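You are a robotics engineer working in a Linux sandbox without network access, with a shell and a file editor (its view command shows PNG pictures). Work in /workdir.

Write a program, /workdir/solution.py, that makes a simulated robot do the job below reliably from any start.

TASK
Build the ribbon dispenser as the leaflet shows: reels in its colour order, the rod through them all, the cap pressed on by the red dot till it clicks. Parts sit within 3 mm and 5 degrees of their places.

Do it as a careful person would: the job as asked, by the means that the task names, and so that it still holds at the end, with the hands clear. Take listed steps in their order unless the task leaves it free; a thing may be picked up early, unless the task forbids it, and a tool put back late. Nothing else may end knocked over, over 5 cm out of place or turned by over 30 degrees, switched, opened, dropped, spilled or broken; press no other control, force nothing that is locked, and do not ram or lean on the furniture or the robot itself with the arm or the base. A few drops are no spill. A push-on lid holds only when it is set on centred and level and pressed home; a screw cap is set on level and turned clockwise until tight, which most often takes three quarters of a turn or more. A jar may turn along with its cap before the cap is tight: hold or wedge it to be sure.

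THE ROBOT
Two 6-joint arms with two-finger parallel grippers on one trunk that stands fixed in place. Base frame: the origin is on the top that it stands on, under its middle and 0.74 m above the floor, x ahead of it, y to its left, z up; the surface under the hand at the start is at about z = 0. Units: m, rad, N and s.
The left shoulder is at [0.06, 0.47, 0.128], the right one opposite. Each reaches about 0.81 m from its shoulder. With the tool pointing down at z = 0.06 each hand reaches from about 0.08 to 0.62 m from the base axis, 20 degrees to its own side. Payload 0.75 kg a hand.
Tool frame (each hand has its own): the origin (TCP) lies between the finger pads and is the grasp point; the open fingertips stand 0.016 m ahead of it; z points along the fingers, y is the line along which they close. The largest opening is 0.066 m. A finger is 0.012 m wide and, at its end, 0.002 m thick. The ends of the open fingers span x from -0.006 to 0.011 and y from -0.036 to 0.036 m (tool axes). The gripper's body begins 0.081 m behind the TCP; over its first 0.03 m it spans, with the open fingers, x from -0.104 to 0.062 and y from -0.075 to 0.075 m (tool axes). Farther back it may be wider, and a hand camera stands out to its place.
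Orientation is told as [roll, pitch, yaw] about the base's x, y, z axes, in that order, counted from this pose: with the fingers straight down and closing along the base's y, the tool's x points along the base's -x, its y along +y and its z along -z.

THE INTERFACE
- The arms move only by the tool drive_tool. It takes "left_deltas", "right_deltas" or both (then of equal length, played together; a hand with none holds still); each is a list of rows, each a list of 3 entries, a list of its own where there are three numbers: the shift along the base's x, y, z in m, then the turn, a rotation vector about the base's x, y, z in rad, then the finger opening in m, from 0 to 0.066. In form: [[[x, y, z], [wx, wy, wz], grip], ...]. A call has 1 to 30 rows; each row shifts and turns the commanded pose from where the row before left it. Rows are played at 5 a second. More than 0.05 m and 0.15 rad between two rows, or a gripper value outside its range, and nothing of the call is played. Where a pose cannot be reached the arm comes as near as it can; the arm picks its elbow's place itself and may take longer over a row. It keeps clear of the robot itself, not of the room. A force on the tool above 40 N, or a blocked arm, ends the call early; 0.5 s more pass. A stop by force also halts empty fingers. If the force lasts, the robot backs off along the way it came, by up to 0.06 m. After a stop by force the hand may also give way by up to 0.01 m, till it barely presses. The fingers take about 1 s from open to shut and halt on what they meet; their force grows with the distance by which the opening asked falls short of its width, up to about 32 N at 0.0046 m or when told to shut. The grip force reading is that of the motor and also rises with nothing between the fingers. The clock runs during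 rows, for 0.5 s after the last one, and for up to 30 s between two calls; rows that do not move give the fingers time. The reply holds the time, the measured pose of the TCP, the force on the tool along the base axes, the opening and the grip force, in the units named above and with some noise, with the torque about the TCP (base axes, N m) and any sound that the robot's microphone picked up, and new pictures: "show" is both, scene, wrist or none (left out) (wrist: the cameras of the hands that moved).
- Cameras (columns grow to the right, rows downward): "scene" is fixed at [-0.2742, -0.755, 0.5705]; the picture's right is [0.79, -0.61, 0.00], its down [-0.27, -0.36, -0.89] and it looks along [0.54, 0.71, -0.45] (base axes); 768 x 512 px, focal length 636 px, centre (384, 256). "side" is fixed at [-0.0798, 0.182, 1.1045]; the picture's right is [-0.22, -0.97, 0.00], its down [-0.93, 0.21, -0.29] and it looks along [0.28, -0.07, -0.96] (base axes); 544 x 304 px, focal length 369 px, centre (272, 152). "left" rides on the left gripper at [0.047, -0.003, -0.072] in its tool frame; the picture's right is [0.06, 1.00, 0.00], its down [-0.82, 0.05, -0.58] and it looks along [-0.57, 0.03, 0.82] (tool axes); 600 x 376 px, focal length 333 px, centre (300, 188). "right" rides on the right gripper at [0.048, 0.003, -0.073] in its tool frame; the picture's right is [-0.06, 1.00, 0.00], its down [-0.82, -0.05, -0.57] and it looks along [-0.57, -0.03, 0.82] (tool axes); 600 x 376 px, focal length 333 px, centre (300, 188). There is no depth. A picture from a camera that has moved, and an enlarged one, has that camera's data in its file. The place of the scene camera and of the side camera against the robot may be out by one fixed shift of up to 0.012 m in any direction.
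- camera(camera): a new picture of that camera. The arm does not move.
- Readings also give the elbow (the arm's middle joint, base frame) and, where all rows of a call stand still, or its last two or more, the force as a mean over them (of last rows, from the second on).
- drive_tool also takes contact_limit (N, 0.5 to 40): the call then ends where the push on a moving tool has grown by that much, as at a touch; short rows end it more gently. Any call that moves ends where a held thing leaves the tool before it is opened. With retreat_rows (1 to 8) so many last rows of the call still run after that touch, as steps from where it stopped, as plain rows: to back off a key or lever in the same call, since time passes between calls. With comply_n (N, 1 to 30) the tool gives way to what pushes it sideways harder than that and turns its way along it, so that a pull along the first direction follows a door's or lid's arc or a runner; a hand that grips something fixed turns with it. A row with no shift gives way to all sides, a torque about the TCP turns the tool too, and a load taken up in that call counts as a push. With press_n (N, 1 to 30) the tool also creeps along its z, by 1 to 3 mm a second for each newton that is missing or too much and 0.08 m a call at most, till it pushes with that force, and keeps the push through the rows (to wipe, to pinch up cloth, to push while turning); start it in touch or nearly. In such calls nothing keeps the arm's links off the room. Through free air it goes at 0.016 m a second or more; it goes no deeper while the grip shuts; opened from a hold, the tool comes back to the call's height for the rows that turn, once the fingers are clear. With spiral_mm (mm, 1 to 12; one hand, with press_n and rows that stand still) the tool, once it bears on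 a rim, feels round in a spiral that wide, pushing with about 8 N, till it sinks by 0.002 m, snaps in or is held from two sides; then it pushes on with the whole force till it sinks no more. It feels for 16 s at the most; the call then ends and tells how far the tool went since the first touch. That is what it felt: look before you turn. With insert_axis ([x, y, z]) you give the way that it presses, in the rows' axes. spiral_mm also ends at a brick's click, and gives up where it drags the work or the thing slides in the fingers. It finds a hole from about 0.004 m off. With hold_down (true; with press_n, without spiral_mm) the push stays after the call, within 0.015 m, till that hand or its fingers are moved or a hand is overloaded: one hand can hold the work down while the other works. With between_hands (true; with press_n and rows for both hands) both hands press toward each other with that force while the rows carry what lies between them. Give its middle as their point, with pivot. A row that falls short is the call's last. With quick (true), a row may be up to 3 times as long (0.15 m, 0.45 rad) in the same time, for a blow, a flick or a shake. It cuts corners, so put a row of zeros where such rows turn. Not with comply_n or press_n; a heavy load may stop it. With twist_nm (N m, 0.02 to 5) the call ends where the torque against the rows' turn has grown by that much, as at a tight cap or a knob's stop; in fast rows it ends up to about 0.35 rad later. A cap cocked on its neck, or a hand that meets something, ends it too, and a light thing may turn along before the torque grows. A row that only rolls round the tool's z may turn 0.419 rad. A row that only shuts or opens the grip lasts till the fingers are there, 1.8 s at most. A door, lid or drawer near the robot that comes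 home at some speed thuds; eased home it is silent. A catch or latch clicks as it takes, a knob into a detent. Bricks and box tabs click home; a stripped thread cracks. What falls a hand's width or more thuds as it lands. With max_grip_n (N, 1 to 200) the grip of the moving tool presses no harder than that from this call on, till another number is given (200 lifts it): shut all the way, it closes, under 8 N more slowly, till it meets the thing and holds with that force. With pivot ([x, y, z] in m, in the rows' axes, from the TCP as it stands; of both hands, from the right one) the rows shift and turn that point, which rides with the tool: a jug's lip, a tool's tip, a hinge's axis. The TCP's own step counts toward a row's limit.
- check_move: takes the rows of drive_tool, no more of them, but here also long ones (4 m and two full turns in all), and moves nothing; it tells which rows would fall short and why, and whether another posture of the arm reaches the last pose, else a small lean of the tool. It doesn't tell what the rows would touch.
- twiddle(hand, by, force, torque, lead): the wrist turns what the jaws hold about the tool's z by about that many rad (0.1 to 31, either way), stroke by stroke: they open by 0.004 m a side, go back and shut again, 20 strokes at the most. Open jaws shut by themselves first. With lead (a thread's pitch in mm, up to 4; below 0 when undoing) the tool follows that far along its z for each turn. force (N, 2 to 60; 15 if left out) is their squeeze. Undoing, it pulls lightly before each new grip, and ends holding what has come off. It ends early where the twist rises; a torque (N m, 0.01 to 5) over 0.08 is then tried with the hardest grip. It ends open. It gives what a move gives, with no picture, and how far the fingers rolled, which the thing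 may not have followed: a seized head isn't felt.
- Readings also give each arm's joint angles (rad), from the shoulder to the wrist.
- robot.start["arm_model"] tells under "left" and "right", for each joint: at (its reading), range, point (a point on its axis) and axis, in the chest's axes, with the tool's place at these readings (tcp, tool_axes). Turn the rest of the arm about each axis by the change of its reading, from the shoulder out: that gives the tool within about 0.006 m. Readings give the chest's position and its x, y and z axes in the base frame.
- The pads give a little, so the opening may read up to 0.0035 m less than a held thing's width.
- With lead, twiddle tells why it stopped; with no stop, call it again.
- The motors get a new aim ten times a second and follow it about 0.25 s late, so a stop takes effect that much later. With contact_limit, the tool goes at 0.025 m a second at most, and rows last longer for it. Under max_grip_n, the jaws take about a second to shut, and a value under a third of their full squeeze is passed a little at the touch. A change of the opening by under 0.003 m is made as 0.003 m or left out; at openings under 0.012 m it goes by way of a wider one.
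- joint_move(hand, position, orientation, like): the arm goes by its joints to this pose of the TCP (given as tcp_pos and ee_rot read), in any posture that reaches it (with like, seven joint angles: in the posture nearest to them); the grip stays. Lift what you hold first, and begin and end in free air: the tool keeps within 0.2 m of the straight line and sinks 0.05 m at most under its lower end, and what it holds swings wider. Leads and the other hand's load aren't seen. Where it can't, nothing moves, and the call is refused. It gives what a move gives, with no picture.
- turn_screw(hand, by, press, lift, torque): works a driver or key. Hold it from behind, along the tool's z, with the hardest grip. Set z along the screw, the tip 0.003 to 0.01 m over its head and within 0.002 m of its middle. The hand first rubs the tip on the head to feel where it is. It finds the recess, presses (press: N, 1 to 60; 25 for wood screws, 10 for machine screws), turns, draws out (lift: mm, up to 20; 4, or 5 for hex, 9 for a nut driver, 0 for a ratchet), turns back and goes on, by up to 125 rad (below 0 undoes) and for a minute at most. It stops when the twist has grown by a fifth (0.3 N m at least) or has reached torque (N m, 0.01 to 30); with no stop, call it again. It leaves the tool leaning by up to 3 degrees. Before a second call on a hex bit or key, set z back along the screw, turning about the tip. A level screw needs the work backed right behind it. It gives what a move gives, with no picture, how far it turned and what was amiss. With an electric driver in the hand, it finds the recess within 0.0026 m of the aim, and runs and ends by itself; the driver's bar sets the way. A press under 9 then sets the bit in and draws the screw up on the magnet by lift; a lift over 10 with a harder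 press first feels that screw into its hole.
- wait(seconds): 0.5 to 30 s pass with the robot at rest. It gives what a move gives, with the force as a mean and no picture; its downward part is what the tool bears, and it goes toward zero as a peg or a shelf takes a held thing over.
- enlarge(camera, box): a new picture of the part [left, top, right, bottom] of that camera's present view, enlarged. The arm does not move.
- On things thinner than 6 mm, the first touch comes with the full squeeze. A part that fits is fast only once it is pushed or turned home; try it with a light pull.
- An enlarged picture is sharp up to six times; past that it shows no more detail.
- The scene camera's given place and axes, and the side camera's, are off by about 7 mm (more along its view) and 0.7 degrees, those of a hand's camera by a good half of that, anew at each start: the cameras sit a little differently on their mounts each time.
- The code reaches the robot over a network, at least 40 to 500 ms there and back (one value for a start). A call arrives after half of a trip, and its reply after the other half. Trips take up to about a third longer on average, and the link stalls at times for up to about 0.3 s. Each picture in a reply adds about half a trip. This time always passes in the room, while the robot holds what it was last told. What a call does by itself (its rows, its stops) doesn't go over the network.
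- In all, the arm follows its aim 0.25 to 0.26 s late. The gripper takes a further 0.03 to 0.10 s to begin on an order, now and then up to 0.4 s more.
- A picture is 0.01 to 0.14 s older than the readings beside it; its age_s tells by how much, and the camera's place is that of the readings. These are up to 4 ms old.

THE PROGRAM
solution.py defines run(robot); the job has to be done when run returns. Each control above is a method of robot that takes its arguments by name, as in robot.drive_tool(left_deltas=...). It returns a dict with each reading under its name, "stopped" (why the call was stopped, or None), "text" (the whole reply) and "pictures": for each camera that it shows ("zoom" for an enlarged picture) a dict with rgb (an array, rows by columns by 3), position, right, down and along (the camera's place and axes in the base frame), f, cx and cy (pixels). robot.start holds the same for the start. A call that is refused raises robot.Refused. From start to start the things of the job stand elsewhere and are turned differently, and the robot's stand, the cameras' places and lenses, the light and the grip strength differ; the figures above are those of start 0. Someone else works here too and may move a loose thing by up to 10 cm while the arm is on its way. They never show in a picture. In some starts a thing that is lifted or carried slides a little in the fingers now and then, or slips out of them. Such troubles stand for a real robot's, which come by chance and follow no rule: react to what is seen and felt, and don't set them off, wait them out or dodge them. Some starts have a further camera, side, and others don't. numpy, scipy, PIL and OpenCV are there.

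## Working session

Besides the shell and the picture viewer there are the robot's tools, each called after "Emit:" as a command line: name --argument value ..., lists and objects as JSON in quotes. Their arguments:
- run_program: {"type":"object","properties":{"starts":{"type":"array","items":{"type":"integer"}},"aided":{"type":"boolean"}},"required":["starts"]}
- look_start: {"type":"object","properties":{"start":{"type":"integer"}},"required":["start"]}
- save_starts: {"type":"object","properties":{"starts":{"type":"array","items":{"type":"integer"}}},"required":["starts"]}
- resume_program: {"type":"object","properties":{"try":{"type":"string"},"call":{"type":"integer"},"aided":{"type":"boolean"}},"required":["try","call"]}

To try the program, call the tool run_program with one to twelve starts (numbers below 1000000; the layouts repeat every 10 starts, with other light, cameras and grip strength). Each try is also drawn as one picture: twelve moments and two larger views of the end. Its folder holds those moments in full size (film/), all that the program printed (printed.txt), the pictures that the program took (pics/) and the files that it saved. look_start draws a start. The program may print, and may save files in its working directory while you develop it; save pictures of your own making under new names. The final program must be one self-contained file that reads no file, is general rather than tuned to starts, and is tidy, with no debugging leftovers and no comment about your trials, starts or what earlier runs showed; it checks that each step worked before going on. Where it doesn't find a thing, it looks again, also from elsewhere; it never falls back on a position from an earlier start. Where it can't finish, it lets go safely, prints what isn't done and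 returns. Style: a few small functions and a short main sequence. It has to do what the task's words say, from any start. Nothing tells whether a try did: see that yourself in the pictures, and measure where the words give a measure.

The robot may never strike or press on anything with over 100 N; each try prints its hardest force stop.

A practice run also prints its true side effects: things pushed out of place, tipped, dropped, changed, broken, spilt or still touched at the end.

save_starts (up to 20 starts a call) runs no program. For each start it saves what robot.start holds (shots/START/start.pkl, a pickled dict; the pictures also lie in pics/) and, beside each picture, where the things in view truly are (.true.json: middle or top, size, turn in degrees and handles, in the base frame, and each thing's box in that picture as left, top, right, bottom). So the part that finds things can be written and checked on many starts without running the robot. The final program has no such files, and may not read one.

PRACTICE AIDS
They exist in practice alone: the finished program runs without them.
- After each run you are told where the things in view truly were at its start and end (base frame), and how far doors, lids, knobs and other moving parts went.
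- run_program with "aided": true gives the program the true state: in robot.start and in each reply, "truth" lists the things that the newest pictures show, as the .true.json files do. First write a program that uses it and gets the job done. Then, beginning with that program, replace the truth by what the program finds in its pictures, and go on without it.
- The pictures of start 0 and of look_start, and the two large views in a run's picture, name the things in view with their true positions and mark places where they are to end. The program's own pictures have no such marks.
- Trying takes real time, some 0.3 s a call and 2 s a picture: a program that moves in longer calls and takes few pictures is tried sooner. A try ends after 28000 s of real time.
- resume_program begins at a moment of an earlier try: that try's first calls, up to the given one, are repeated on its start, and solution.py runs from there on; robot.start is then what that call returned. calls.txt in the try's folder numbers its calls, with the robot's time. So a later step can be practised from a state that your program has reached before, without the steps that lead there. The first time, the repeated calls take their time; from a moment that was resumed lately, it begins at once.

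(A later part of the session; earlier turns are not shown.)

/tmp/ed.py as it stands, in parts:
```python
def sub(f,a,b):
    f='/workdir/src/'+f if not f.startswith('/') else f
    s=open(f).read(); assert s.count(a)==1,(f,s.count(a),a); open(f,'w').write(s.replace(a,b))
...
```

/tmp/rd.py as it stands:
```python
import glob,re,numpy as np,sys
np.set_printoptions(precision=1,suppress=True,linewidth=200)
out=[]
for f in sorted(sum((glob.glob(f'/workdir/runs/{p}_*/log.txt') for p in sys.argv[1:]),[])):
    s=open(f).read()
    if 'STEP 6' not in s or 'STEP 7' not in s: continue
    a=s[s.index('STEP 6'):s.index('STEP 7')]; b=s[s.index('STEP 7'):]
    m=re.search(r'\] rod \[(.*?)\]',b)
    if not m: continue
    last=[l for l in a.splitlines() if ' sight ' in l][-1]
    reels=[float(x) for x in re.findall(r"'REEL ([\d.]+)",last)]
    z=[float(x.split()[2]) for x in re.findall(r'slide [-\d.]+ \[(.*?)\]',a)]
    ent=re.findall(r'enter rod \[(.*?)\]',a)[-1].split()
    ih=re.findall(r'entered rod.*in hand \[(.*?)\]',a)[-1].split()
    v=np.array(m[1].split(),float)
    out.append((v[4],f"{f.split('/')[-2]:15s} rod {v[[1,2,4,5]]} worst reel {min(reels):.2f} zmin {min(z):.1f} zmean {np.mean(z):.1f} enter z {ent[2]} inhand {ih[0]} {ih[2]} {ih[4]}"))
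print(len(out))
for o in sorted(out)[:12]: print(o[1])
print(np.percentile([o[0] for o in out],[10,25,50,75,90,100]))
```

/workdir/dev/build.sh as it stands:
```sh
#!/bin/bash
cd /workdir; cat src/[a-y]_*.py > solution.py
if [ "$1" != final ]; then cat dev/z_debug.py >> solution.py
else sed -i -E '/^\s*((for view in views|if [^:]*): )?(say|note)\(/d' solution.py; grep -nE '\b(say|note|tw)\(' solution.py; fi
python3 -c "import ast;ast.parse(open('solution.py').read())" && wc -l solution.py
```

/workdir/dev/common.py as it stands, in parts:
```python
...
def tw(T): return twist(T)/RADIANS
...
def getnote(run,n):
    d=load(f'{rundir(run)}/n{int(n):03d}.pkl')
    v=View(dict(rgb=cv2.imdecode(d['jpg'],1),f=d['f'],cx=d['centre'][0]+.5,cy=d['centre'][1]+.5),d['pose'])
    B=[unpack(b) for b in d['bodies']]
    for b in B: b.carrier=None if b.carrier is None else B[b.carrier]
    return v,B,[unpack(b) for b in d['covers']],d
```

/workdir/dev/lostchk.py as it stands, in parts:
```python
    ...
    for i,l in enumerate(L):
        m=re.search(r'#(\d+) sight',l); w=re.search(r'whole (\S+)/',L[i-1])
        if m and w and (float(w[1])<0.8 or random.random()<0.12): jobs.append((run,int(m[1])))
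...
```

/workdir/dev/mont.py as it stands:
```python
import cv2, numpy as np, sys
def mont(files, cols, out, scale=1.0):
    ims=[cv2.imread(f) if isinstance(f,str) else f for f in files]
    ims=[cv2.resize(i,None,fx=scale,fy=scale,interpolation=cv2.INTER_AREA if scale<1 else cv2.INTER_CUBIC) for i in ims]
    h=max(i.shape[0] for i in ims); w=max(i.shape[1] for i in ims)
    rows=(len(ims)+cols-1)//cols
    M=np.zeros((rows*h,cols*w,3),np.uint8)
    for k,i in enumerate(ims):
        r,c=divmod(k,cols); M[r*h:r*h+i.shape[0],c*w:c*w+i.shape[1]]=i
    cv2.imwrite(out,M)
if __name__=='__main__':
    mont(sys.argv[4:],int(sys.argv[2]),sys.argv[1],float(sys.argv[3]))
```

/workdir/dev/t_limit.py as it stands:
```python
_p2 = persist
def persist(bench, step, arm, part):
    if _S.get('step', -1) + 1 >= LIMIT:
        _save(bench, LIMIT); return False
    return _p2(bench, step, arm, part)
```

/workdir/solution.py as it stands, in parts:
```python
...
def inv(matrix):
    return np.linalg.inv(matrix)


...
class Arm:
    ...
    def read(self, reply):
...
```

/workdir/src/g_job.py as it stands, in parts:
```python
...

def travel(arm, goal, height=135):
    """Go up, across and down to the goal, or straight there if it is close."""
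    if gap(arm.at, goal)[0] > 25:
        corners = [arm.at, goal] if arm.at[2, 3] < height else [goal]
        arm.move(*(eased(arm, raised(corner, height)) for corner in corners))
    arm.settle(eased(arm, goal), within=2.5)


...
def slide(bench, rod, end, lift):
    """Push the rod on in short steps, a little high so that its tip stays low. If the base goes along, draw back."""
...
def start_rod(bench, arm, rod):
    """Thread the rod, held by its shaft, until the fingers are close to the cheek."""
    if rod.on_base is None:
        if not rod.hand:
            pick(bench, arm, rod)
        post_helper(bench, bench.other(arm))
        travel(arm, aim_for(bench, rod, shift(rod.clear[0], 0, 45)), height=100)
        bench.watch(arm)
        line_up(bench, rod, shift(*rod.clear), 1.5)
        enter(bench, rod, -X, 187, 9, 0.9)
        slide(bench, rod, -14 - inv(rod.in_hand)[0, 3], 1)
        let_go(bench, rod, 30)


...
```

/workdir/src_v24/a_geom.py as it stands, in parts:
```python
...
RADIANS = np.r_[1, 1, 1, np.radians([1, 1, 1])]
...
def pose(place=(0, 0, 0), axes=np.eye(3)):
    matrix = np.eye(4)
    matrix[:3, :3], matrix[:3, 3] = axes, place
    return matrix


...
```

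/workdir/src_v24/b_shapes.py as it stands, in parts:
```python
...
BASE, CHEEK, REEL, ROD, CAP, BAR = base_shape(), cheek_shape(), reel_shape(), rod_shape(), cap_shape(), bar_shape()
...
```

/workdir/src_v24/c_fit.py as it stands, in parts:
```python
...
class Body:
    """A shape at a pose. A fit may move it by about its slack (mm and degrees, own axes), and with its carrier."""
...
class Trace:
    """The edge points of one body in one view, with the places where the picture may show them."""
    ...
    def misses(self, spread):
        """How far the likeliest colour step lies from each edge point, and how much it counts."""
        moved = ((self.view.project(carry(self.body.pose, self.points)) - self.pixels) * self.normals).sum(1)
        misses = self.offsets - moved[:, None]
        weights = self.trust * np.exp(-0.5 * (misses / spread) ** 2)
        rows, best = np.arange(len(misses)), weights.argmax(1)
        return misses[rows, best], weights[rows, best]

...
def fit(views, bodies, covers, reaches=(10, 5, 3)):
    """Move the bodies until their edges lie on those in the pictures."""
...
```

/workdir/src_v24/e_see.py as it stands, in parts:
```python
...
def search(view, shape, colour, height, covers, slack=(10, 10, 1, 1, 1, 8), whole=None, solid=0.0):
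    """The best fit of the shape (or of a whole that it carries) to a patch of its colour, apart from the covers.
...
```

```bash
cd /workdir; python3 - <<'E'
exec(open('/tmp/ed.py').read())
sub('g_job.py','''def travel(arm, goal, height=135):
    """Go up, across and down to the goal, or straight there if it is close."""''','''def travel(arm, goal, height=170):
    """Go up, across (high enough for a part that slides down in the fingers) and down; or straight, if it is close."""''')
sub('g_job.py','slide(bench, rod, -14 - inv(rod.in_hand)[0, 3], 1)','slide(bench, rod, -14 - inv(rod.in_hand)[0, 3], 2.5)')
E
dev/build.sh; cat dev/t_limit.py >> solution.py; echo "LIMIT = 8" >> solution.py; python3 dev/show.py 042_start713 2 1 $(grep -E '#[0-9]+ measure rod' runs/042_start713/log.txt | sed -E 's/.*#([0-9]+) .*/\1/' | sed -n '1,2p;5,8p')
```

```text
1455 solution.py
```

View /workdir/dev/m1.png

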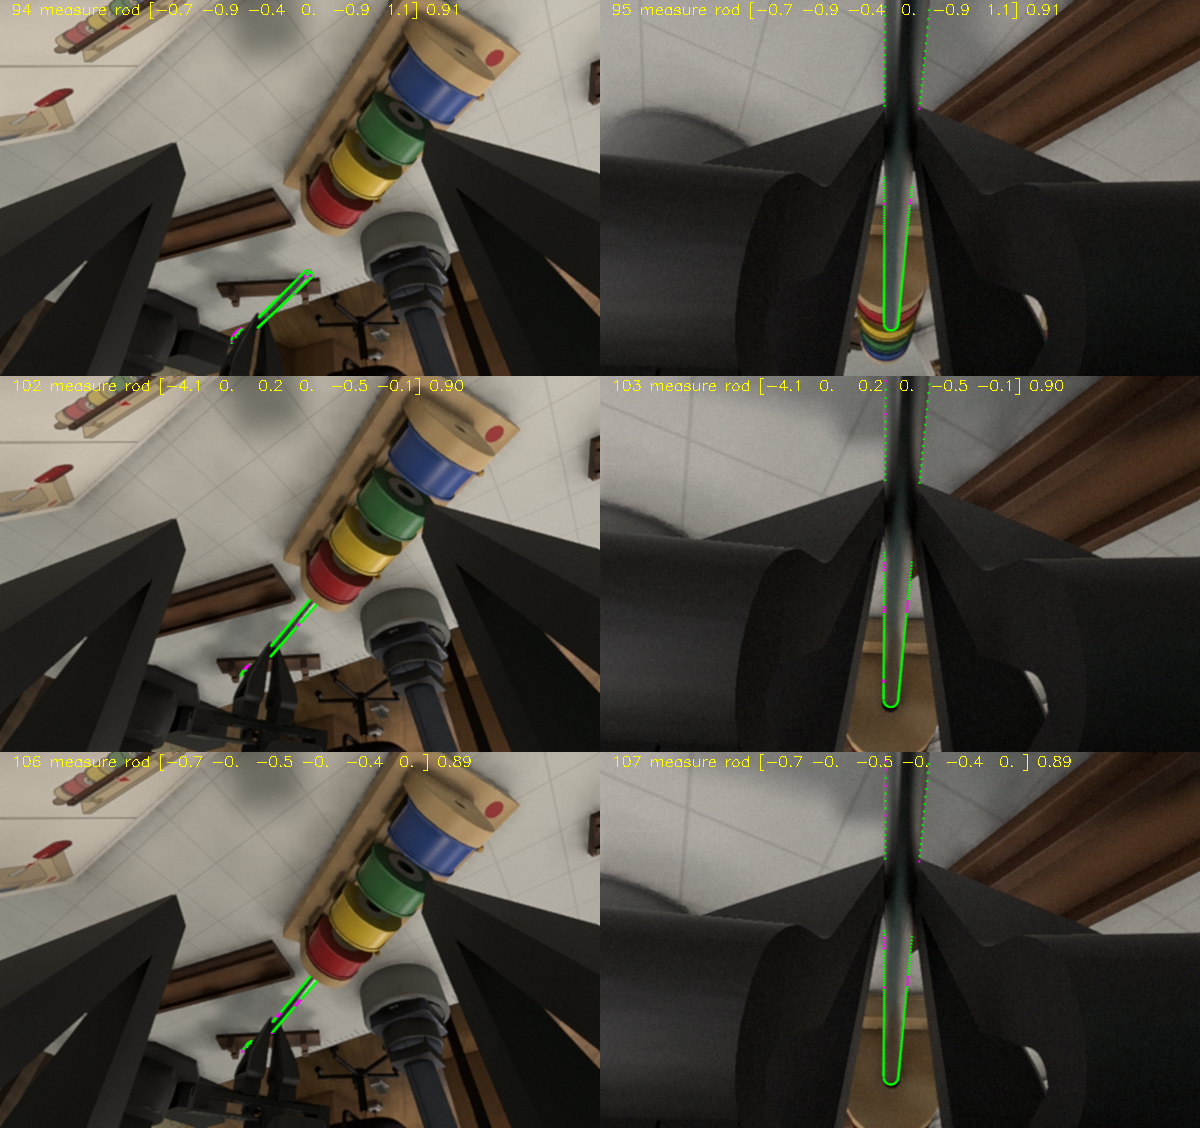

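Emit:
run_program --starts '[1016,106,306,9]' --aided true

```text
start 1016: the program ran to its end; ended at 575 s after 338 calls; force stops 0; side effects: none; picture: runs/043_start1016/film.png
truly, at the start (base frame, m): dispenser base middle [0.181, 0.062, 0.018], turned -87.0 degrees; dispenser cheek middle [0.186, -0.1, 0.043], turned -91.0 degrees; dispenser cheek middle [0.184, -0.16, 0.043], turned -91.0 degrees; red satin reel middle [0.189, 0.317, 0.038], turned -101.0 degrees; yellow satin reel middle [0.211, 0.435, 0.038], turned -101.0 degrees; green satin reel middle [0.177, 0.258, 0.038], turned -101.0 degrees; blue satin reel middle [0.2, 0.376, 0.038], turned -101.0 degrees; guide bar middle [0.183, -0.26, 0.024], turned -91.0 degrees; reel rod middle [0.01, 0.242, 0.024], turned 7.0 degrees; red rod cap middle [0.098, -0.172, 0.02], turned 127.0 degrees; leaflet middle [0.433, 0.012, 0.133], turned -108.0 degrees; parts board middle [0.184, -0.195, 0.009], turned -91.0 degrees; reel cradle middle [0.194, 0.347, 0.008], turned -101.0 degrees; cap rest middle [0.098, -0.172, 0.006], turned -53.0 degrees; orange overlock cone middle [0.53, 0.505, 0.051], turned -90.0 degrees; rod rest middle [0.011, 0.237, 0.012], turned -83.0 degrees
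truly, at the end (base frame, m): dispenser base middle [0.181, 0.058, 0.018], turned -88.0 degrees; dispenser cheek middle [0.194, -0.022, 0.042], turned -88.0 degrees; dispenser cheek middle [0.187, 0.138, 0.042], turned -88.0 degrees; red satin reel middle [0.188, 0.118, 0.048], turned -88.0 degrees; yellow satin reel middle [0.19, 0.077, 0.048], turned -88.0 degrees; green satin reel middle [0.191, 0.037, 0.048], turned -88.0 degrees; blue satin reel middle [0.193, -0.004, 0.048], turned -88.0 degrees; guide bar middle [0.183, -0.26, 0.024], turned -91.0 degrees; reel rod middle [0.19, 0.065, 0.048], turned 2.0 degrees; red rod cap middle [0.098, -0.172, 0.02], turned 127.0 degrees; reel cradle middle [0.194, 0.347, 0.008], turned -101.0 degrees; orange overlock cone middle [0.53, 0.505, 0.051], turned -90.0 degrees; parts board middle [0.184, -0.195, 0.009], turned -91.0 degrees; teal overlock cone middle [0.55, 0.58, 0.051], turned -90.0 degrees; cap rest middle [0.098, -0.172, 0.006], turned -53.0 degrees; rod rest middle [0.01, 0.237, 0.012], turned -83.0 degrees
Not done: cap, guide bar

start 106: the program ran to its end; ended at 572 s after 318 calls; force stops 0; side effects: none; picture: runs/043_start106/film.png
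truly, at the start (base frame, m): dispenser base middle [0.181, 0.062, 0.018], turned -87.0 degrees; dispenser cheek middle [0.186, -0.1, 0.043], turned -91.0 degrees; dispenser cheek middle [0.184, -0.16, 0.043], turned -91.0 degrees; red satin reel middle [0.189, 0.317, 0.038], turned -101.0 degrees; yellow satin reel middle [0.211, 0.435, 0.038], turned -101.0 degrees; green satin reel middle [0.177, 0.258, 0.038], turned -101.0 degrees; blue satin reel middle [0.2, 0.376, 0.038], turned -101.0 degrees; guide bar middle [0.183, -0.26, 0.024], turned -91.0 degrees; reel rod middle [0.01, 0.242, 0.024], turned 7.0 degrees; red rod cap middle [0.098, -0.172, 0.02], turned 127.0 degrees; leaflet middle [0.433, 0.012, 0.133], turned -108.0 degrees; parts board middle [0.184, -0.195, 0.009], turned -91.0 degrees; reel cradle middle [0.194, 0.347, 0.008], turned -101.0 degrees; cap rest middle [0.098, -0.172, 0.006], turned -53.0 degrees; orange overlock cone middle [0.53, 0.505, 0.051], turned -90.0 degrees; teal overlock cone middle [0.55, 0.58, 0.051], turned -90.0 degrees
truly, at the end (base frame, m): dispenser base middle [0.181, 0.061, 0.018], turned -87.0 degrees; dispenser cheek middle [0.195, -0.018, 0.042], turned -87.0 degrees; dispenser cheek middle [0.187, 0.141, 0.042], turned -87.0 degrees; red satin reel middle [0.188, 0.121, 0.048], turned -87.0 degrees; yellow satin reel middle [0.19, 0.08, 0.048], turned -87.0 degrees; green satin reel middle [0.192, 0.041, 0.048], turned -86.0 degrees; blue satin reel middle [0.194, 0.001, 0.048], turned -87.0 degrees; guide bar middle [0.183, -0.26, 0.024], turned -91.0 degrees; reel rod middle [0.191, 0.067, 0.048], turned 3.0 degrees; red rod cap middle [0.098, -0.172, 0.02], turned 127.0 degrees; reel cradle middle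 [0.193, 0.347, 0.008], turned -101.0 degrees; orange overlock cone middle [0.53, 0.505, 0.051], turned -90.0 degrees; parts board middle [0.184, -0.195, 0.009], turned -91.0 degrees; teal overlock cone middle [0.55, 0.58, 0.051], turned -90.0 degrees; cap rest middle [0.098, -0.172, 0.006], turned -53.0 degrees; rod rest middle [0.01, 0.237, 0.012], turned -83.0 degrees
Not done: cap, guide bar

start 306: the program ran to its end; ended at 593 s after 382 calls; force stops 0; side effects: none; picture: runs/043_start306/film.png
truly, at the start (base frame, m): dispenser base middle [0.181, 0.062, 0.018], turned -87.0 degrees; dispenser cheek middle [0.186, -0.1, 0.043], turned -91.0 degrees; dispenser cheek middle [0.184, -0.16, 0.043], turned -91.0 degrees; red satin reel middle [0.189, 0.317, 0.038], turned -101.0 degrees; yellow satin reel middle [0.211, 0.435, 0.038], turned -101.0 degrees; green satin reel middle [0.177, 0.258, 0.038], turned -101.0 degrees; blue satin reel middle [0.2, 0.376, 0.038], turned -101.0 degrees; guide bar middle [0.183, -0.26, 0.024], turned -91.0 degrees; reel rod middle [0.01, 0.242, 0.024], turned 7.0 degrees; red rod cap middle [0.098, -0.172, 0.02], turned 127.0 degrees; leaflet middle [0.433, 0.012, 0.133], turned -108.0 degrees; parts board middle [0.184, -0.195, 0.009], turned -91.0 degrees; reel cradle middle [0.194, 0.347, 0.008], turned -101.0 degrees; cap rest middle [0.098, -0.172, 0.006], turned -53.0 degrees; orange overlock cone middle [0.53, 0.505, 0.051], turned -90.0 degrees; teal overlock cone middle [0.55, 0.58, 0.051], turned -90.0 degrees
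truly, at the end (base frame, m): dispenser base middle [0.181, 0.059, 0.018], turned -88.0 degrees; dispenser cheek middle [0.195, -0.02, 0.042], turned -88.0 degrees; dispenser cheek middle [0.187, 0.139, 0.042], turned -88.0 degrees; red satin reel middle [0.188, 0.12, 0.048], turned -88.0 degrees; yellow satin reel middle [0.19, 0.078, 0.048], turned -88.0 degrees; green satin reel middle [0.192, 0.039, 0.048], turned -87.0 degrees; blue satin reel middle [0.193, -0.002, 0.048], turned -88.0 degrees; guide bar middle [0.183, -0.26, 0.024], turned -91.0 degrees; reel rod middle [0.191, 0.065, 0.048], turned 3.0 degrees; red rod cap middle [0.098, -0.172, 0.02], turned 127.0 degrees; reel cradle middle [0.192, 0.347, 0.008], turned -101.0 degrees; orange overlock cone middle [0.53, 0.505, 0.051], turned -90.0 degrees; parts board middle [0.184, -0.195, 0.009], turned -91.0 degrees; teal overlock cone middle [0.55, 0.58, 0.051], turned -90.0 degrees; cap rest middle [0.098, -0.172, 0.006], turned -53.0 degrees; rod rest middle [0.01, 0.237, 0.012], turned -83.0 degrees
Not done: cap, guide bar

start 9: the program ran to its end; ended at 529 s after 295 calls; force stops 0; side effects: none; picture: runs/043_start9/film.png
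truly, at the start (base frame, m): dispenser base middle [0.206, 0.063, 0.018], turned -101.0 degrees; dispenser cheek middle [0.268, -0.128, 0.043], turned -123.0 degrees; dispenser cheek middle [0.236, -0.178, 0.043], turned -123.0 degrees; red satin reel middle [0.236, 0.311, 0.038], turned -104.0 degrees; yellow satin reel middle [0.265, 0.427, 0.038], turned -104.0 degrees; green satin reel middle [0.222, 0.252, 0.038], turned -104.0 degrees; blue satin reel middle [0.25, 0.369, 0.038], turned -104.0 degrees; guide bar middle [0.182, -0.262, 0.024], turned -123.0 degrees; reel rod middle [0.058, 0.201, 0.024], turned 23.0 degrees; red rod cap middle [0.062, -0.232, 0.02], turned 58.0 degrees; reel cradle middle [0.243, 0.34, 0.008], turned -104.0 degrees; orange overlock cone middle [0.53, 0.505, 0.051], turned -90.0 degrees; parts board middle [0.217, -0.208, 0.009], turned -123.0 degrees; leaflet middle [0.452, 0.094, 0.133], turned -88.0 degrees; teal overlock cone middle [0.55, 0.58, 0.051], turned -90.0 degrees; rod rest middle [0.061, 0.197, 0.012], turned -67.0 degrees
truly, at the end (base frame, m): dispenser base middle [0.206, 0.06, 0.018], turned -101.0 degrees; dispenser cheek middle [0.2, -0.02, 0.042], turned -101.0 degrees; dispenser cheek middle [0.23, 0.137, 0.042], turned -101.0 degrees; red satin reel middle [0.227, 0.116, 0.048], turned -101.0 degrees; yellow satin reel middle [0.219, 0.076, 0.048], turned -101.0 degrees; green satin reel middle [0.212, 0.038, 0.048], turned -100.0 degrees; blue satin reel middle [0.204, -0.002, 0.048], turned -101.0 degrees; guide bar middle [0.182, -0.262, 0.024], turned -123.0 degrees; reel rod middle [0.216, 0.064, 0.048], turned -11.0 degrees; red rod cap middle [0.062, -0.232, 0.02], turned 58.0 degrees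; reel cradle middle [0.241, 0.34, 0.008], turned -104.0 degrees; orange overlock cone middle [0.53, 0.505, 0.051], turned -90.0 degrees; parts board middle [0.217, -0.207, 0.009], turned -123.0 degrees; cap rest middle [0.062, -0.232, 0.006], turned -122.0 degrees; teal overlock cone middle [0.55, 0.58, 0.051], turned -90.0 degrees; rod rest middle [0.061, 0.197, 0.012], turned -67.0 degrees
Not done: cap, guide bar
```

```bash
cd /workdir; for s in 1016 106 306 9; do echo == $s; grep TROUBLE runs/043_start$s/log.txt; sed -n '/STEP 6/,/STEP 7/p' runs/043_start$s/log.txt | grep -E 'truth' | sed -E 's/.*est-true//; s/\[0\.[12].*//' | sed -n '1p;3p;5p;7p;9p;11p;13p;$p'; done; python3 /tmp/rd.py '043'; sed -n '/STEP 6/,/STEP 7/p' runs/043_start1016/log.txt | grep -E 'learn|sight' | cut -c1-200 | head -12
```

```text
== 1016
 [-3.44  1.95  2.95] tilt 90 est pitch -0.72 
 [-1.54  2.05  2.87] tilt 90 est pitch -1.29 
 [-1.57  1.68  2.75] tilt 88 est pitch 0.24 
 [-1.99  1.48  2.81] tilt 89 est pitch -0.81 
 [-1.7   1.79  2.23] tilt 89 est pitch -0.73 
 [-1.92  1.5   2.17] tilt 88 est pitch -0.66 
 [-1.86  1.55  0.94] tilt 87 est pitch -0.87 
 [-1.57  1.44  0.75] tilt 87 est pitch -0.72 
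== 106
 [-1.   -2.03  2.2 ] tilt 90 est pitch -0.81 
 [-0.07 -1.92  2.8 ] tilt 89 est pitch -0.61 
 [-0.14 -0.87  2.38] tilt 89 est pitch 0.0 
 [ 0.18 -0.05  2.71] tilt 89 est pitch -0.54 
 [-0.52 -0.27  1.45] tilt 89 est pitch -0.74 
 [-0.8  -0.17  1.47] tilt 89 est pitch -0.92 
 [-0.42  0.79  1.23] tilt 89 est pitch -0.73 
 [-0.88  0.8   0.67] tilt 89 est pitch -0.83 
== 306
 [-0.18  1.82  2.1 ] tilt 90 est pitch -0.4 
 [0.08 1.72 0.61] tilt 88 est pitch 1.17 
 [0.83 1.57 1.21] tilt 90 est pitch -0.92 
 [0.72 1.44 1.32] tilt 89 est pitch -0.55 
 [1.21 1.65 1.  ] tilt 90 est pitch -0.88 
 [0.97 0.66 0.77] tilt 89 est pitch -0.72 
 [1.42 0.36 0.75] tilt 89 est pitch -0.96 
 [-8.03 -0.45  1.88] tilt 1 est pitch -0.54 
== 9
 [-0.28  0.39 -0.67] tilt 89 est pitch 0.31 
 [-3.92 -0.38  0.54] tilt 89 est pitch -0.58 
 [-1.02  0.33  1.48] tilt 88 est pitch 0.95 
 [-1.09 -0.19 -0.05] tilt 89 est pitch -0.34 
 [-0.83 -0.48  0.37] tilt 90 est pitch -0.66 
 [-0.59 -0.32  0.77] tilt 90 est pitch -0.68 
 [-0.62  0.51  0.35] tilt 90 est pitch -0.65 
 [-0.58  0.91  0.61] tilt 90 est pitch -0.76 
4
043_start106    rod [-0.7 -3.4 -2.7  0.5] worst reel 0.95 zmin 1.3 zmean 2.1 enter z 0.5 inhand 51.01 -9.18 -164.16
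043_start1016   rod [-0.2 -3.3 -2.4  0.1] worst reel 0.39 zmin 0.7 zmean 2.0 enter z -0.07 inhand 49.22 -10.29 -163.78
043_start306    rod [-0.5 -3.2 -2.4  0.2] worst reel 0.91 zmin 0.7 zmean 1.7 enter z -1. inhand 48.71 -7.83 -164.4
043_start9      rod [ 0.6 -3.9 -1.1  0.1] worst reel 0.85 zmin 1.2 zmean 2.1 enter z -0.06 inhand 49.28 -8.79 -163.26
[-2.6 -2.5 -2.4 -2.1 -1.5 -1.1]
[c270 t443 p65] #89 sight [-0.4 -1.9  1.5 -0.3 -0.3 -0.1] ['BASE 0.97/223 [ 0.3  0.7  1.2  0.4 -0.2  0.1]', 'CHEEK 0.97/45', 'CHEEK 0.95/71', 'REEL 0.97/119', 'REEL 0.97/140', 'REEL 0.97/124', 'REEL 0
[c270 t443 p65]    learn right [-0.4  -2.33  1.32 -0.25 -0.32 -0.11] chi 4.95
[c271 t443 p65] #90 sight [ 0.1  0.7 -0.8 -0.1  0.4  0.3] ['BASE 1.00/8 [ 0.1  0.7 -0.8 -0.1  0.4  0.3]', 'CHEEK 1.00/24', 'CHEEK 1.00/32', 'REEL 0.96/71', 'REEL 0.97/99', 'REEL 0.92/93', 'REEL 0.93/8
[c271 t443 p65]    learn left [ 0.03  0.42 -0.28 -0.12 -0.06  0.17] chi 0.38
[c273 t446 p66] #93 sight [-0.1 -0.5  0.6  0.1 -0.3 -0.3] ['BASE 0.97/223 [ 0.3  0.7  1.2  0.4 -0.1  0. ]', 'CHEEK 0.98/45', 'CHEEK 0.97/70', 'REEL 0.97/119', 'REEL 0.97/140', 'REEL 0.97/125', 'REEL 0
[c273 t446 p66]    learn right [-0.01 -0.27  0.39  0.   -0.42 -0.12] chi 1.79
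[c274 t446 p66] #94 sight [ 0.2  0.2 -0.8 -0.1  0.5  0.4] ['BASE 0.98/21 [ 0.2  0.2 -0.8 -0.1  0.5  0.4]', 'CHEEK 0.87/27', 'CHEEK 0.00/0', 'REEL 1.00/7', 'REEL 1.00/1', 'REEL 0.00/0', 'REEL 0.00/0']
[c274 t446 p66]    learn left [ 0.22  0.04 -0.42 -0.04  0.14  0.36] chi 0.52
[c277 t450 p66] #97 sight [-0.2 -0.1  0.4  0.  -0.5 -0.4] ['BASE 0.97/223 [ 0.3  0.9  1.4  0.4 -0.2  0.1]', 'CHEEK 0.96/45', 'CHEEK 0.97/67', 'REEL 0.98/118', 'REEL 0.97/140', 'REEL 0.96/125', 'REEL 0
[c277 t450 p66]    learn right [ 0.04 -0.13  0.03 -0.03 -0.4  -0.09] chi 1.27
[c278 t450 p67] #98 sight [ 0.1  0.9  0.7 -0.3 -0.1  0.4] ['BASE 1.00/15 [ 0.1  0.9  0.7 -0.3 -0.1  0.4]', 'CHEEK 1.00/29', 'CHEEK 0.00/0', 'REEL 1.00/19', 'REEL 0.98/3', 'REEL 0.00/0', 'REEL 0.00/0']
[c278 t450 p67]    learn left [ 0.1   0.81  0.75 -0.33 -0.43  0.38] chi 1.01
```

```bash
cd /workdir; cat > /tmp/hb.py <<'E'
exec(open('/workdir/dev/common.py').read())
import re
for run in sorted(glob.glob('/workdir/runs/04[23]_*')):
    s=open(run+'/log.txt').read()
    if 'STEP 7' not in s: continue
    a=s[s.index('STEP 6'):s.index('STEP 7')]
    n=int(re.search(r'#(\d+) sight',a)[1]); err=re.search(r'est-true (\[.*?\])',a)[1]
    miss=re.search(r'learn right (\[.*?\])',a)[1]
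    v,B,C,d=getnote(run,n); ref=B[0].pose.copy()
    print(run.split('/')[-1],'f',round(v.f,1),v.centre,'err',err,'miss',miss)
    seats=[inv(b.carrier.pose)@b.guess for b in B[1:]]; plays=[b.slack for b in B[1:]]
    f0=v.f
    def go(scale,mode):
        v.f=f0*scale
        base=Body(BASE,ref,np.array([6,6,6,2,2,2]))
        parts=[Body(b.shape,ref@s,np.array(p)*(0.01 if mode=='rigid' else 1),base) for b,s,p in zip(B[1:],seats,plays)]
        if mode=='base': bodies=[base]; cov=C+parts
        else: bodies=[base,*parts]; cov=C
        fit([v],bodies,cov,(5,3,3))
        ms=[Trace(v,b,[*bodies,*cov],3) for b in bodies]; r=np.concatenate([t.misses(1.0)[0][t.misses(1.0)[1]>0.2] for t in ms if len(t.points)])
        return tw(inv(ref)@base.pose), np.sqrt((r**2).mean()), len(r), base.doubt/RADIANS,[tw(inv(base.pose@s)@p.pose)[[0,2,4]].round(1).tolist() for p,s in zip(parts,seats)]
    for mode in ('free','rigid','base'):
        o=go(1,mode); print('  ',mode,o[0],round(o[1],3),o[2],o[3], o[4] if mode=='free' else '')
    print('   f',[(sc,round(go(sc,'free')[1],3),round(go(sc,'free')[0][4],2)) for sc in (0.97,0.985,1,1.015,1.03)])
E
python3 /tmp/hb.py 2>&1 | cut -c1-260
```

```text
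042_start1016 f 332.9 [299.5 187.5] err [-1.72  0.98  3.15] miss [ 0.63 -2.62  1.2  -0.21 -0.44 -0.16]
   free [ 0.07  0.15  0.14  0.12 -0.09  0.02] 0.542 2304 [0.12 0.21 0.28 0.18 0.17 0.09] [[-0.1, -0.2, -0.1], [0.0, -0.3, 0.4], [1.4, -0.3, 1.7], [1.1, -0.2, 1.1], [1.8, -0.0, 0.1], [0.9, -0.2, 0.1]]
   rigid [-0.34 -1.34 -2.24 -0.5   0.14 -0.14] 0.695 2282 [0.1  0.13 0.13 0.13 0.06 0.05] 
   base [ 0.32  0.6   0.73  0.51 -0.4   0.18] 0.479 592 [0.16 0.3  0.41 0.22 0.2  0.11] 
   f [(0.97, np.float64(0.559), np.float64(-0.07)), (0.985, np.float64(0.543), np.float64(-0.09)), (1, np.float64(0.542), np.float64(-0.09)), (1.015, np.float64(0.603), np.float64(-0.11)), (1.03, np.float64(0.605), np.float64(-0.38))]
042_start106 f 332.9 [299.5 187.5] err [-0.68  0.59  2.25] miss [ 0.3  -3.11  1.42 -0.15 -0.41  0.  ]
   free [ 0.06  0.13  0.11  0.12 -0.11  0.04] 0.461 2361 [0.12 0.2  0.26 0.17 0.16 0.09] [[0.2, -0.1, -0.3], [0.6, -0.2, 0.2], [-0.2, -0.1, 0.9], [1.6, -0.1, 0.1], [1.9, -0.2, -0.0], [1.2, -0.3, 0.3]]
   rigid [-0.36 -0.92 -1.18 -0.59  0.65 -0.28] 0.595 2364 [0.09 0.12 0.12 0.13 0.06 0.05] 
   base [ 0.22  0.52  0.6   0.41 -0.35  0.14] 0.401 591 [0.14 0.28 0.39 0.2  0.19 0.11] 
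   f [(0.97, np.float64(0.48), np.float64(-0.09)), (0.985, np.float64(0.458), np.float64(-0.09)), (1, np.float64(0.461), np.float64(-0.11)), (1.015, np.float64(0.465), np.float64(-0.13)), (1.03, np.float64(0.471), np.float64(-0.15))]
042_start4319 f 332.9 [299.5 187.5] err [-0.79 -1.12  1.21] miss [-0.53 -1.82  0.36 -0.34 -0.13  0.02]
   free [ 0.05  0.1   0.1   0.09 -0.08  0.03] 0.472 2315 [0.12 0.2  0.27 0.18 0.17 0.1 ] [[0.2, -0.1, 0.0], [0.6, -0.3, 0.1], [1.7, -0.4, 0.0], [1.5, -0.1, 0.5], [1.6, -0.2, 0.1], [1.2, -0.2, -0.1]]
   rigid [-0.09 -0.98 -1.58 -0.56  0.37 -0.25] 0.582 2294 [0.1  0.12 0.12 0.13 0.06 0.05] 
   base [ 0.17  0.47  0.58  0.43 -0.3   0.11] 0.413 559 [0.14 0.28 0.39 0.22 0.21 0.11] 
   f [(0.97, np.float64(0.503), np.float64(-0.17)), (0.985, np.float64(0.47), np.float64(-0.03)), (1, np.float64(0.472), np.float64(-0.08)), (1.015, np.float64(0.476), np.float64(-0.12)), (1.03, np.float64(0.492), np.float64(-0.12))]
042_start713 f 332.9 [299.5 187.5] err [-4.21 -0.44 -1.38] miss [ 0.05 -1.12  0.76  0.23 -0.89 -0.26]
   free [ 0.07  0.13  0.08  0.14 -0.12  0.04] 0.619 2330 [0.12 0.2  0.26 0.17 0.16 0.1 ] [[0.2, -0.1, -0.5], [0.3, -0.5, 0.1], [0.7, -0.3, 1.5], [1.5, -0.2, 1.2], [2.2, -0.1, 0.4], [1.5, -0.2, 2.0]]
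   rigid [-0.32 -1.22 -1.95 -0.54  0.31 -0.24] 0.753 2237 [0.1  0.12 0.13 0.12 0.07 0.05] 
   base [ 0.3   0.57  0.73  0.49 -0.48  0.22] 0.546 555 [0.15 0.29 0.39 0.22 0.21 0.12] 
   f [(0.97, np.float64(0.642), np.float64(-0.12)), (0.985, np.float64(0.621), np.float64(-0.1)), (1, np.float64(0.619), np.float64(-0.12)), (1.015, np.float64(0.629), np.float64(-0.17)), (1.03, np.float64(0.654), np.float64(-0.41))]
042_start9 f 332.9 [299.5 187.5] err [-2.27 -1.73 -1.6 ] miss [ 0.65 -1.5   0.84 -0.5  -0.09 -0.19]
   free [ 0.09  0.15  0.12  0.16 -0.14  0.05] 0.626 2345 [0.13 0.21 0.29 0.19 0.18 0.1 ] [[0.0, -0.1, -0.2], [0.2, -0.2, 0.2], [-0.7, -0.2, 1.8], [1.8, -0.1, 0.9], [1.9, -0.1, -0.3], [0.9, -0.3, 0.7]]
   rigid [-0.47 -0.91 -1.22 -0.69  0.62 -0.25] 0.721 2248 [0.11 0.13 0.14 0.14 0.07 0.05] 
   base [ 0.34  0.55  0.57  0.61 -0.58  0.23] 0.53 578 [0.17 0.31 0.43 0.23 0.22 0.12] 
   f [(0.97, np.float64(0.626), np.float64(-0.14)), (0.985, np.float64(0.62), np.float64(-0.15)), (1, np.float64(0.626), np.float64(-0.14)), (1.015, np.float64(0.618), np.float64(-0.12)), (1.03, np.float64(0.614), np.float64(0.06))]
043_start1016 f 332.9 [299.5 187.5] err [-3.44  1.95  2.95] miss [-0.4  -2.33  1.32 -0.25 -0.32 -0.11]
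   free [ 0.12  0.21  0.21  0.17 -0.16  0.06] 0.58 2291 [0.12 0.21 0.28 0.18 0.17 0.09] [[0.3, -0.1, -0.4], [-0.0, -0.3, 0.4], [0.7, -0.3, 1.6], [-0.1, -0.1, 1.5], [2.1, -0.1, 0.2], [2.5, -0.3, 0.1]]
   rigid [-0.23 -0.7  -1.03 -0.48  0.13 -0.02] 0.667 2180 [0.09 0.12 0.12 0.14 0.06 0.05] 
   base [ 0.31  0.67  0.79  0.56 -0.36  0.11] 0.496 596 [0.15 0.3  0.42 0.22 0.21 0.11] 
   f [(0.97, np.float64(0.605), np.float64(-0.13)), (0.985, np.float64(0.579), np.float64(-0.06)), (1, np.float64(0.58), np.float64(-0.16)), (1.015, np.float64(0.628), np.float64(-0.15)), (1.03, np.float64(0.64), np.float64(-0.37))]
043_start106 f 332.9 [299.5 187.5] err [-1.   -2.03  2.2 ] miss [-0.74 -3.12  1.55 -0.08 -0.38  0.03]
   free [ 0.08  0.14  0.09  0.14 -0.12  0.04] 0.468 2374 [0.12 0.2  0.27 0.18 0.17 0.09] [[0.2, -0.1, -0.5], [-0.0, -0.2, 0.1], [0.6, -0.2, 0.2], [1.5, -0.1, 0.3], [1.9, -0.2, -0.1], [0.9, -0.3, 0.1]]
   rigid [-0.44 -1.11 -1.66 -0.56  0.41 -0.17] 0.64 2354 [0.09 0.12 0.12 0.13 0.06 0.05] 
   base [ 0.21  0.45  0.48  0.39 -0.28  0.1 ] 0.407 596 [0.15 0.29 0.4  0.21 0.2  0.11] 
   f [(0.97, np.float64(0.488), np.float64(-0.09)), (0.985, np.float64(0.457), np.float64(-0.11)), (1, np.float64(0.468), np.float64(-0.12)), (1.015, np.float64(0.482), np.float64(-0.14)), (1.03, np.float64(0.497), np.float64(-0.07))]
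043_start306 f 332.9 [299.5 187.5] err [-0.18  1.82  2.1 ] miss [ 1.07 -2.85  0.65 -0.27 -0.44  0.08]
   free [ 0.02  0.05  0.03  0.05 -0.04  0.01] 0.444 2335 [0.12 0.2  0.28 0.19 0.17 0.09] [[-0.0, -0.2, -0.5], [-0.0, -0.3, 0.1], [0.2, -0.2, 0.2], [1.8, -0.1, 0.1], [-0.5, -0.1, -0.0], [1.8, -0.3, -0.8]]
   rigid [-0.15 -0.3  -0.41 -0.34  0.08 -0.02] 0.585 2214 [0.09 0.12 0.12 0.14 0.06 0.05] 
   base [ 0.15  0.37  0.48  0.32 -0.15  0.05] 0.397 586 [0.14 0.29 0.4  0.23 0.2  0.11] 
   f [(0.97, np.float64(0.477), np.float64(-0.11)), (0.985, np.float64(0.446), np.float64(-0.07)), (1, np.float64(0.444), np.float64(-0.04)), (1.015, np.float64(0.442), np.float64(0.01)), (1.03, np.float64(0.453), np.float64(0.11))]
043_start9 f 332.9 [299.5 187.5] err [-0.28  0.39 -0.67] miss [ 1.46 -0.86  0.23 -0.25 -0.2  -0.21]
   free [ 0.08  0.16  0.12  0.16 -0.13  0.03] 0.607 2286 [0.14 0.21 0.29 0.18 0.18 0.1 ] [[-0.1, -0.1, -0.0], [0.4, -0.3, 0.3], [0.6, -0.4, 1.6], [2.2, -0.1, 0.9], [2.1, -0.0, 0.1], [1.0, -0.2, 2.7]]
   rigid [-0.53 -1.18 -1.71 -0.72  0.74 -0.35] 0.752 2237 [0.11 0.13 0.14 0.14 0.07 0.06] 
   base [ 0.34  0.54  0.53  0.61 -0.59  0.24] 0.528 557 [0.18 0.31 0.43 0.23 0.23 0.12] 
   f [(0.97, np.float64(0.634), np.float64(-0.22)), (0.985, np.float64(0.598), np.float64(-0.11)), (1, np.float64(0.607), np.float64(-0.13)), (1.015, np.float64(0.607), np.float64(-0.21)), (1.03, np.float64(0.616), np.float64(-0.13))]
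```

```bash
cd /workdir; python3 - <<'E'
exec(open('/tmp/ed.py').read())
sub('g_job.py','slide(bench, rod, -14 - inv(rod.in_hand)[0, 3], 2.5)','slide(bench, rod, -14 - inv(rod.in_hand)[0, 3], 4)')
E
dev/build.sh; cat dev/t_limit.py >> solution.py; echo "LIMIT = 8" >> solution.py; grep -n "STEP 6" runs/043_*/log.txt runs/042_start713/log.txt; cp runs/043_start1016/state6.pkl dev/resume.pkl
```

```text
1455 solution.py
runs/043_start1016/log.txt:239:[c252 t409 p62] STEP 6 call 252
runs/043_start106/log.txt:230:[c227 t419 p49] STEP 6 call 227
runs/043_start306/log.txt:247:[c285 t452 p49] STEP 6 call 285
runs/043_start9/log.txt:205:[c197 t370 p50] STEP 6 call 197
runs/042_start713/log.txt:221:[c217 t436 p53] STEP 6 call 217
```

```bash
cd /workdir; rm dev/resume.pkl
```

```text
(no output)
```

Emit:
run_program --starts '[1016,9,713]' --aided true

```text
start 1016: the program ran to its end; ended at 483 s after 303 calls; force stops 0; side effects: none; picture: runs/044_start1016/film.png
truly, at the start (base frame, m): dispenser base middle [0.181, 0.062, 0.018], turned -87.0 degrees; dispenser cheek middle [0.186, -0.1, 0.043], turned -91.0 degrees; dispenser cheek middle [0.184, -0.16, 0.043], turned -91.0 degrees; red satin reel middle [0.189, 0.317, 0.038], turned -101.0 degrees; yellow satin reel middle [0.211, 0.435, 0.038], turned -101.0 degrees; green satin reel middle [0.177, 0.258, 0.038], turned -101.0 degrees; blue satin reel middle [0.2, 0.376, 0.038], turned -101.0 degrees; guide bar middle [0.183, -0.26, 0.024], turned -91.0 degrees; reel rod middle [0.01, 0.242, 0.024], turned 7.0 degrees; red rod cap middle [0.098, -0.172, 0.02], turned 127.0 degrees; leaflet middle [0.433, 0.012, 0.133], turned -108.0 degrees; parts board middle [0.184,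 -0.195, 0.009], turned -91.0 degrees; reel cradle middle [0.194, 0.347, 0.008], turned -101.0 degrees; cap rest middle [0.098, -0.172, 0.006], turned -53.0 degrees; orange overlock cone middle [0.53, 0.505, 0.051], turned -90.0 degrees; rod rest middle [0.011, 0.237, 0.012], turned -83.0 degrees
truly, at the end (base frame, m): dispenser base middle [0.18, 0.058, 0.018], turned -87.0 degrees; dispenser cheek middle [0.195, -0.022, 0.042], turned -87.0 degrees; dispenser cheek middle [0.186, 0.138, 0.042], turned -87.0 degrees; red satin reel middle [0.187, 0.117, 0.048], turned -87.0 degrees; yellow satin reel middle [0.19, 0.077, 0.048], turned -87.0 degrees; green satin reel middle [0.192, 0.038, 0.048], turned -87.0 degrees; blue satin reel middle [0.194, -0.002, 0.048], turned -87.0 degrees; guide bar middle [0.183, -0.26, 0.024], turned -91.0 degrees; reel rod middle [0.19, 0.07, 0.048], turned 3.0 degrees; red rod cap middle [0.098, -0.172, 0.02], turned 127.0 degrees; reel cradle middle [0.192, 0.347, 0.008], turned -101.0 degrees; orange overlock cone middle [0.53, 0.505, 0.051], turned -90.0 degrees; parts board middle [0.184, -0.195, 0.009], turned -91.0 degrees; teal overlock cone middle [0.55, 0.58, 0.051], turned -90.0 degrees; cap rest middle [0.098, -0.172, 0.006], turned -53.0 degrees; rod rest middle [0.01, 0.237, 0.012], turned -83.0 degrees
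Not done: cap, guide bar

start 9: the program ran to its end; ended at 515 s after 298 calls; force stops 0; side effects: none; picture: runs/044_start9/film.png
truly, at the start (base frame, m): dispenser base middle [0.206, 0.063, 0.018], turned -101.0 degrees; dispenser cheek middle [0.268, -0.128, 0.043], turned -123.0 degrees; dispenser cheek middle [0.236, -0.178, 0.043], turned -123.0 degrees; red satin reel middle [0.236, 0.311, 0.038], turned -104.0 degrees; yellow satin reel middle [0.265, 0.427, 0.038], turned -104.0 degrees; green satin reel middle [0.222, 0.252, 0.038], turned -104.0 degrees; blue satin reel middle [0.25, 0.369, 0.038], turned -104.0 degrees; guide bar middle [0.182, -0.262, 0.024], turned -123.0 degrees; reel rod middle [0.058, 0.201, 0.024], turned 23.0 degrees; red rod cap middle [0.062, -0.232, 0.02], turned 58.0 degrees; reel cradle middle [0.243, 0.34, 0.008], turned -104.0 degrees; orange overlock cone middle [0.53, 0.505, 0.051], turned -90.0 degrees; parts board middle [0.217, -0.208, 0.009], turned -123.0 degrees; leaflet middle [0.452, 0.094, 0.133], turned -88.0 degrees; teal overlock cone middle [0.55, 0.58, 0.051], turned -90.0 degrees; rod rest middle [0.061, 0.197, 0.012], turned -67.0 degrees
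truly, at the end (base frame, m): dispenser base middle [0.206, 0.061, 0.018], turned -101.0 degrees; dispenser cheek middle [0.199, -0.019, 0.042], turned -101.0 degrees; dispenser cheek middle [0.231, 0.137, 0.042], turned -101.0 degrees; red satin reel middle [0.227, 0.117, 0.048], turned -101.0 degrees; yellow satin reel middle [0.219, 0.078, 0.048], turned -101.0 degrees; green satin reel middle [0.211, 0.038, 0.048], turned -102.0 degrees; blue satin reel middle [0.204, -0.001, 0.048], turned -101.0 degrees; guide bar middle [0.182, -0.262, 0.024], turned -123.0 degrees; reel rod middle [0.216, 0.065, 0.048], turned -11.0 degrees; red rod cap middle [0.062, -0.232, 0.02], turned 58.0 degrees; reel cradle middle [0.243, 0.34, 0.008], turned -104.0 degrees; orange overlock cone middle [0.53, 0.505, 0.051], turned -90.0 degrees; parts board middle [0.217, -0.208, 0.009], turned -123.0 degrees; cap rest middle [0.062, -0.232, 0.006], turned -122.0 degrees; teal overlock cone middle [0.55, 0.58, 0.051], turned -90.0 degrees; rod rest middle [0.062, 0.197, 0.012], turned -67.0 degrees
Not done: cap, guide bar

start 713: the program ran to its end; ended at 669 s after 330 calls; force stops 0; side effects: none; picture: runs/044_start713/film.png
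truly, at the start (base frame, m): dispenser base middle [0.176, -0.06, 0.018], turned -63.0 degrees; dispenser cheek middle [0.262, -0.234, 0.043], turned -106.0 degrees; dispenser cheek middle [0.245, -0.292, 0.043], turned -106.0 degrees; red satin reel middle [0.162, 0.17, 0.038], turned -104.0 degrees; yellow satin reel middle [0.191, 0.287, 0.038], turned -104.0 degrees; green satin reel middle [0.147, 0.112, 0.038], turned -104.0 degrees; blue satin reel middle [0.176, 0.228, 0.038], turned -104.0 degrees; guide bar middle [0.217, -0.388, 0.024], turned -106.0 degrees; reel rod middle [0.003, 0.222, 0.024], turned -32.0 degrees; red rod cap middle [0.1, -0.238, 0.02], turned 82.0 degrees; leaflet middle [0.427, -0.042, 0.133], turned -92.0 degrees; reel cradle middle [0.169, 0.199, 0.008], turned -104.0 degrees; orange overlock cone middle [0.53, 0.405, 0.051], turned -90.0 degrees; teal overlock cone middle [0.55, 0.48, 0.051], turned -90.0 degrees; cap rest middle [0.1, -0.238, 0.006], turned -98.0 degrees; parts board middle [0.236, -0.325, 0.009], turned -106.0 degrees
truly, at the end (base frame, m): dispenser base middle [0.176, -0.06, 0.018], turned -62.0 degrees; dispenser cheek middle [0.222, -0.126, 0.042], turned -63.0 degrees; dispenser cheek middle [0.148, 0.015, 0.042], turned -62.0 degrees; red satin reel middle [0.157, -0.003, 0.048], turned -62.0 degrees; yellow satin reel middle [0.176, -0.039, 0.048], turned -62.0 degrees; green satin reel middle [0.195, -0.075, 0.048], turned -62.0 degrees; blue satin reel middle [0.213, -0.11, 0.048], turned -62.0 degrees; guide bar middle [0.217, -0.387, 0.024], turned -106.0 degrees; reel rod middle [0.183, -0.05, 0.048], turned 28.0 degrees; red rod cap middle [0.1, -0.238, 0.02], turned 82.0 degrees; parts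 board middle [0.235, -0.325, 0.009], turned -106.0 degrees; cap rest middle [0.1, -0.238, 0.006], turned -98.0 degrees; orange overlock cone middle [0.53, 0.405, 0.051], turned -90.0 degrees; reel cradle middle [0.167, 0.2, 0.008], turned -104.0 degrees; rod rest middle [0.001, 0.218, 0.012], turned -122.0 degrees
Not done: cap, guide bar
```

```bash
cd /workdir; for s in 1016 9 713; do echo == $s; grep TROUBLE runs/044_start$s/log.txt; sed -n '/STEP 6/,/STEP 7/p' runs/044_start$s/log.txt | grep -E 'truth' | sed -E 's/.*est-true//; s/\[0\.[12].*//' | sed -n '1p;3p;5p;7p;9p;11p;13p;$p'; sed -n '/STEP 6/,/STEP 7/p' runs/044_start$s/log.txt | grep -E ' sight ' | tail -1 | cut -c1-250; done; python3 /tmp/rd.py '044'
```

```text
== 1016
 [ 0.02 -0.81  2.73] tilt 90 est pitch -1.2 
 [-1.86 -0.94  1.6 ] tilt 88 est pitch 0.8 
 [-2.66 -0.44  2.16] tilt 90 est pitch -0.99 
 [-1.9  -0.54  2.17] tilt 90 est pitch -0.82 
 [-1.79 -0.27  2.31] tilt 90 est pitch -1.24 
 [-1.78 -0.77  1.62] tilt 90 est pitch -1.34 
 [-1.03 -0.8   1.85] tilt 89 est pitch -1.32 
 [-1.03 -0.8   1.85] tilt 89 est pitch -1.32 
[c269 t423 p50] #106 sight [-0.   0.   0.5  0.   0.1 -0. ] ['BASE 0.94/221 [0.2 0.8 1.5 0.4 0.  0.1]', 'CHEEK 0.99/45', 'CHEEK 0.96/71', 'REEL 0.93/118', 'REEL 0.97/134', 'REEL 0.96/126', 'REEL 0.94/124']
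== 9
 [-0.75 -1.45 -0.87] tilt 89 est pitch 0.5 
 [-3.31 -1.79  0.19] tilt 89 est pitch -0.17 
 [ 1.37 -1.31  0.21] tilt 89 est pitch 0.3 
 [ 1.97 -0.6   0.38] tilt 89 est pitch -0.35 
 [ 3.17 -0.39  0.34] tilt 90 est pitch -1.35 
 [ 3.23 -0.34  0.32] tilt 91 est pitch -1.25 
 [ 3.58 -0.14  1.01] tilt 91 est pitch -1.21 
 [-6.17  0.13  2.02] tilt 1 est pitch -1.29 
[c260 t456 p58] #119 sight [-0.   0.1 -0.6 -0.1  0.  -0. ] ['BASE 0.93/223 [ 0.4  1.2  1.9  0.6 -0.4  0.2]', 'CHEEK 0.98/43', 'CHEEK 0.92/71', 'REEL 0.87/122', 'REEL 0.92/132', 'REEL 0.97/125', 'REEL 0.90/123']
== 713
 [-2.18 -0.91 -0.8 ] tilt 89 est pitch 1.56 
 [ 0.47 -2.12  0.99] tilt 90 est pitch 0.24 
 [-5.7  -1.21  1.49] tilt 90 est pitch 0.0 
 [-6.92 -1.13  0.86] tilt 90 est pitch 0.2 
 [-7.06 -0.9   0.22] tilt 91 est pitch -1.34 
 [-7.27  0.15  0.44] tilt 91 est pitch -1.29 
 [-6.75 -0.15  0.27] tilt 90 est pitch -1.11 
 [-7.16 -0.78 -1.26] tilt 91 est pitch -1.25 
[c290 t579 p75] #122 sight [0.  0.1 0.4 0.  0.2 0. ] ['BASE 0.93/219 [ 0.3  0.8  1.3  0.5 -0.5  0.4]', 'CHEEK 0.96/47', 'CHEEK 0.92/77', 'REEL 0.84/125', 'REEL 0.91/139', 'REEL 0.91/151', 'REEL 0.86/114']
3
044_start9      rod [ 0.9 -3.4 -2.5 -0.2] worst reel 0.87 zmin 2.9 zmean 3.5 enter z -0.63 inhand 45.56 -7.73 -164.16
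044_start1016   rod [ 0.1 -3.2 -2.2 -0.1] worst reel 0.93 zmin 3.0 zmean 3.5 enter z -0.09 inhand 49. -10.2 -163.92
044_start713    rod [ 0.2 -3.9 -0.7  0.1] worst reel 0.84 zmin 2.3 zmean 2.8 enter z 0.08 inhand 59.53 -7.15 -167.33
[-2.4 -2.3 -2.2 -1.4 -1.  -0.7]
```

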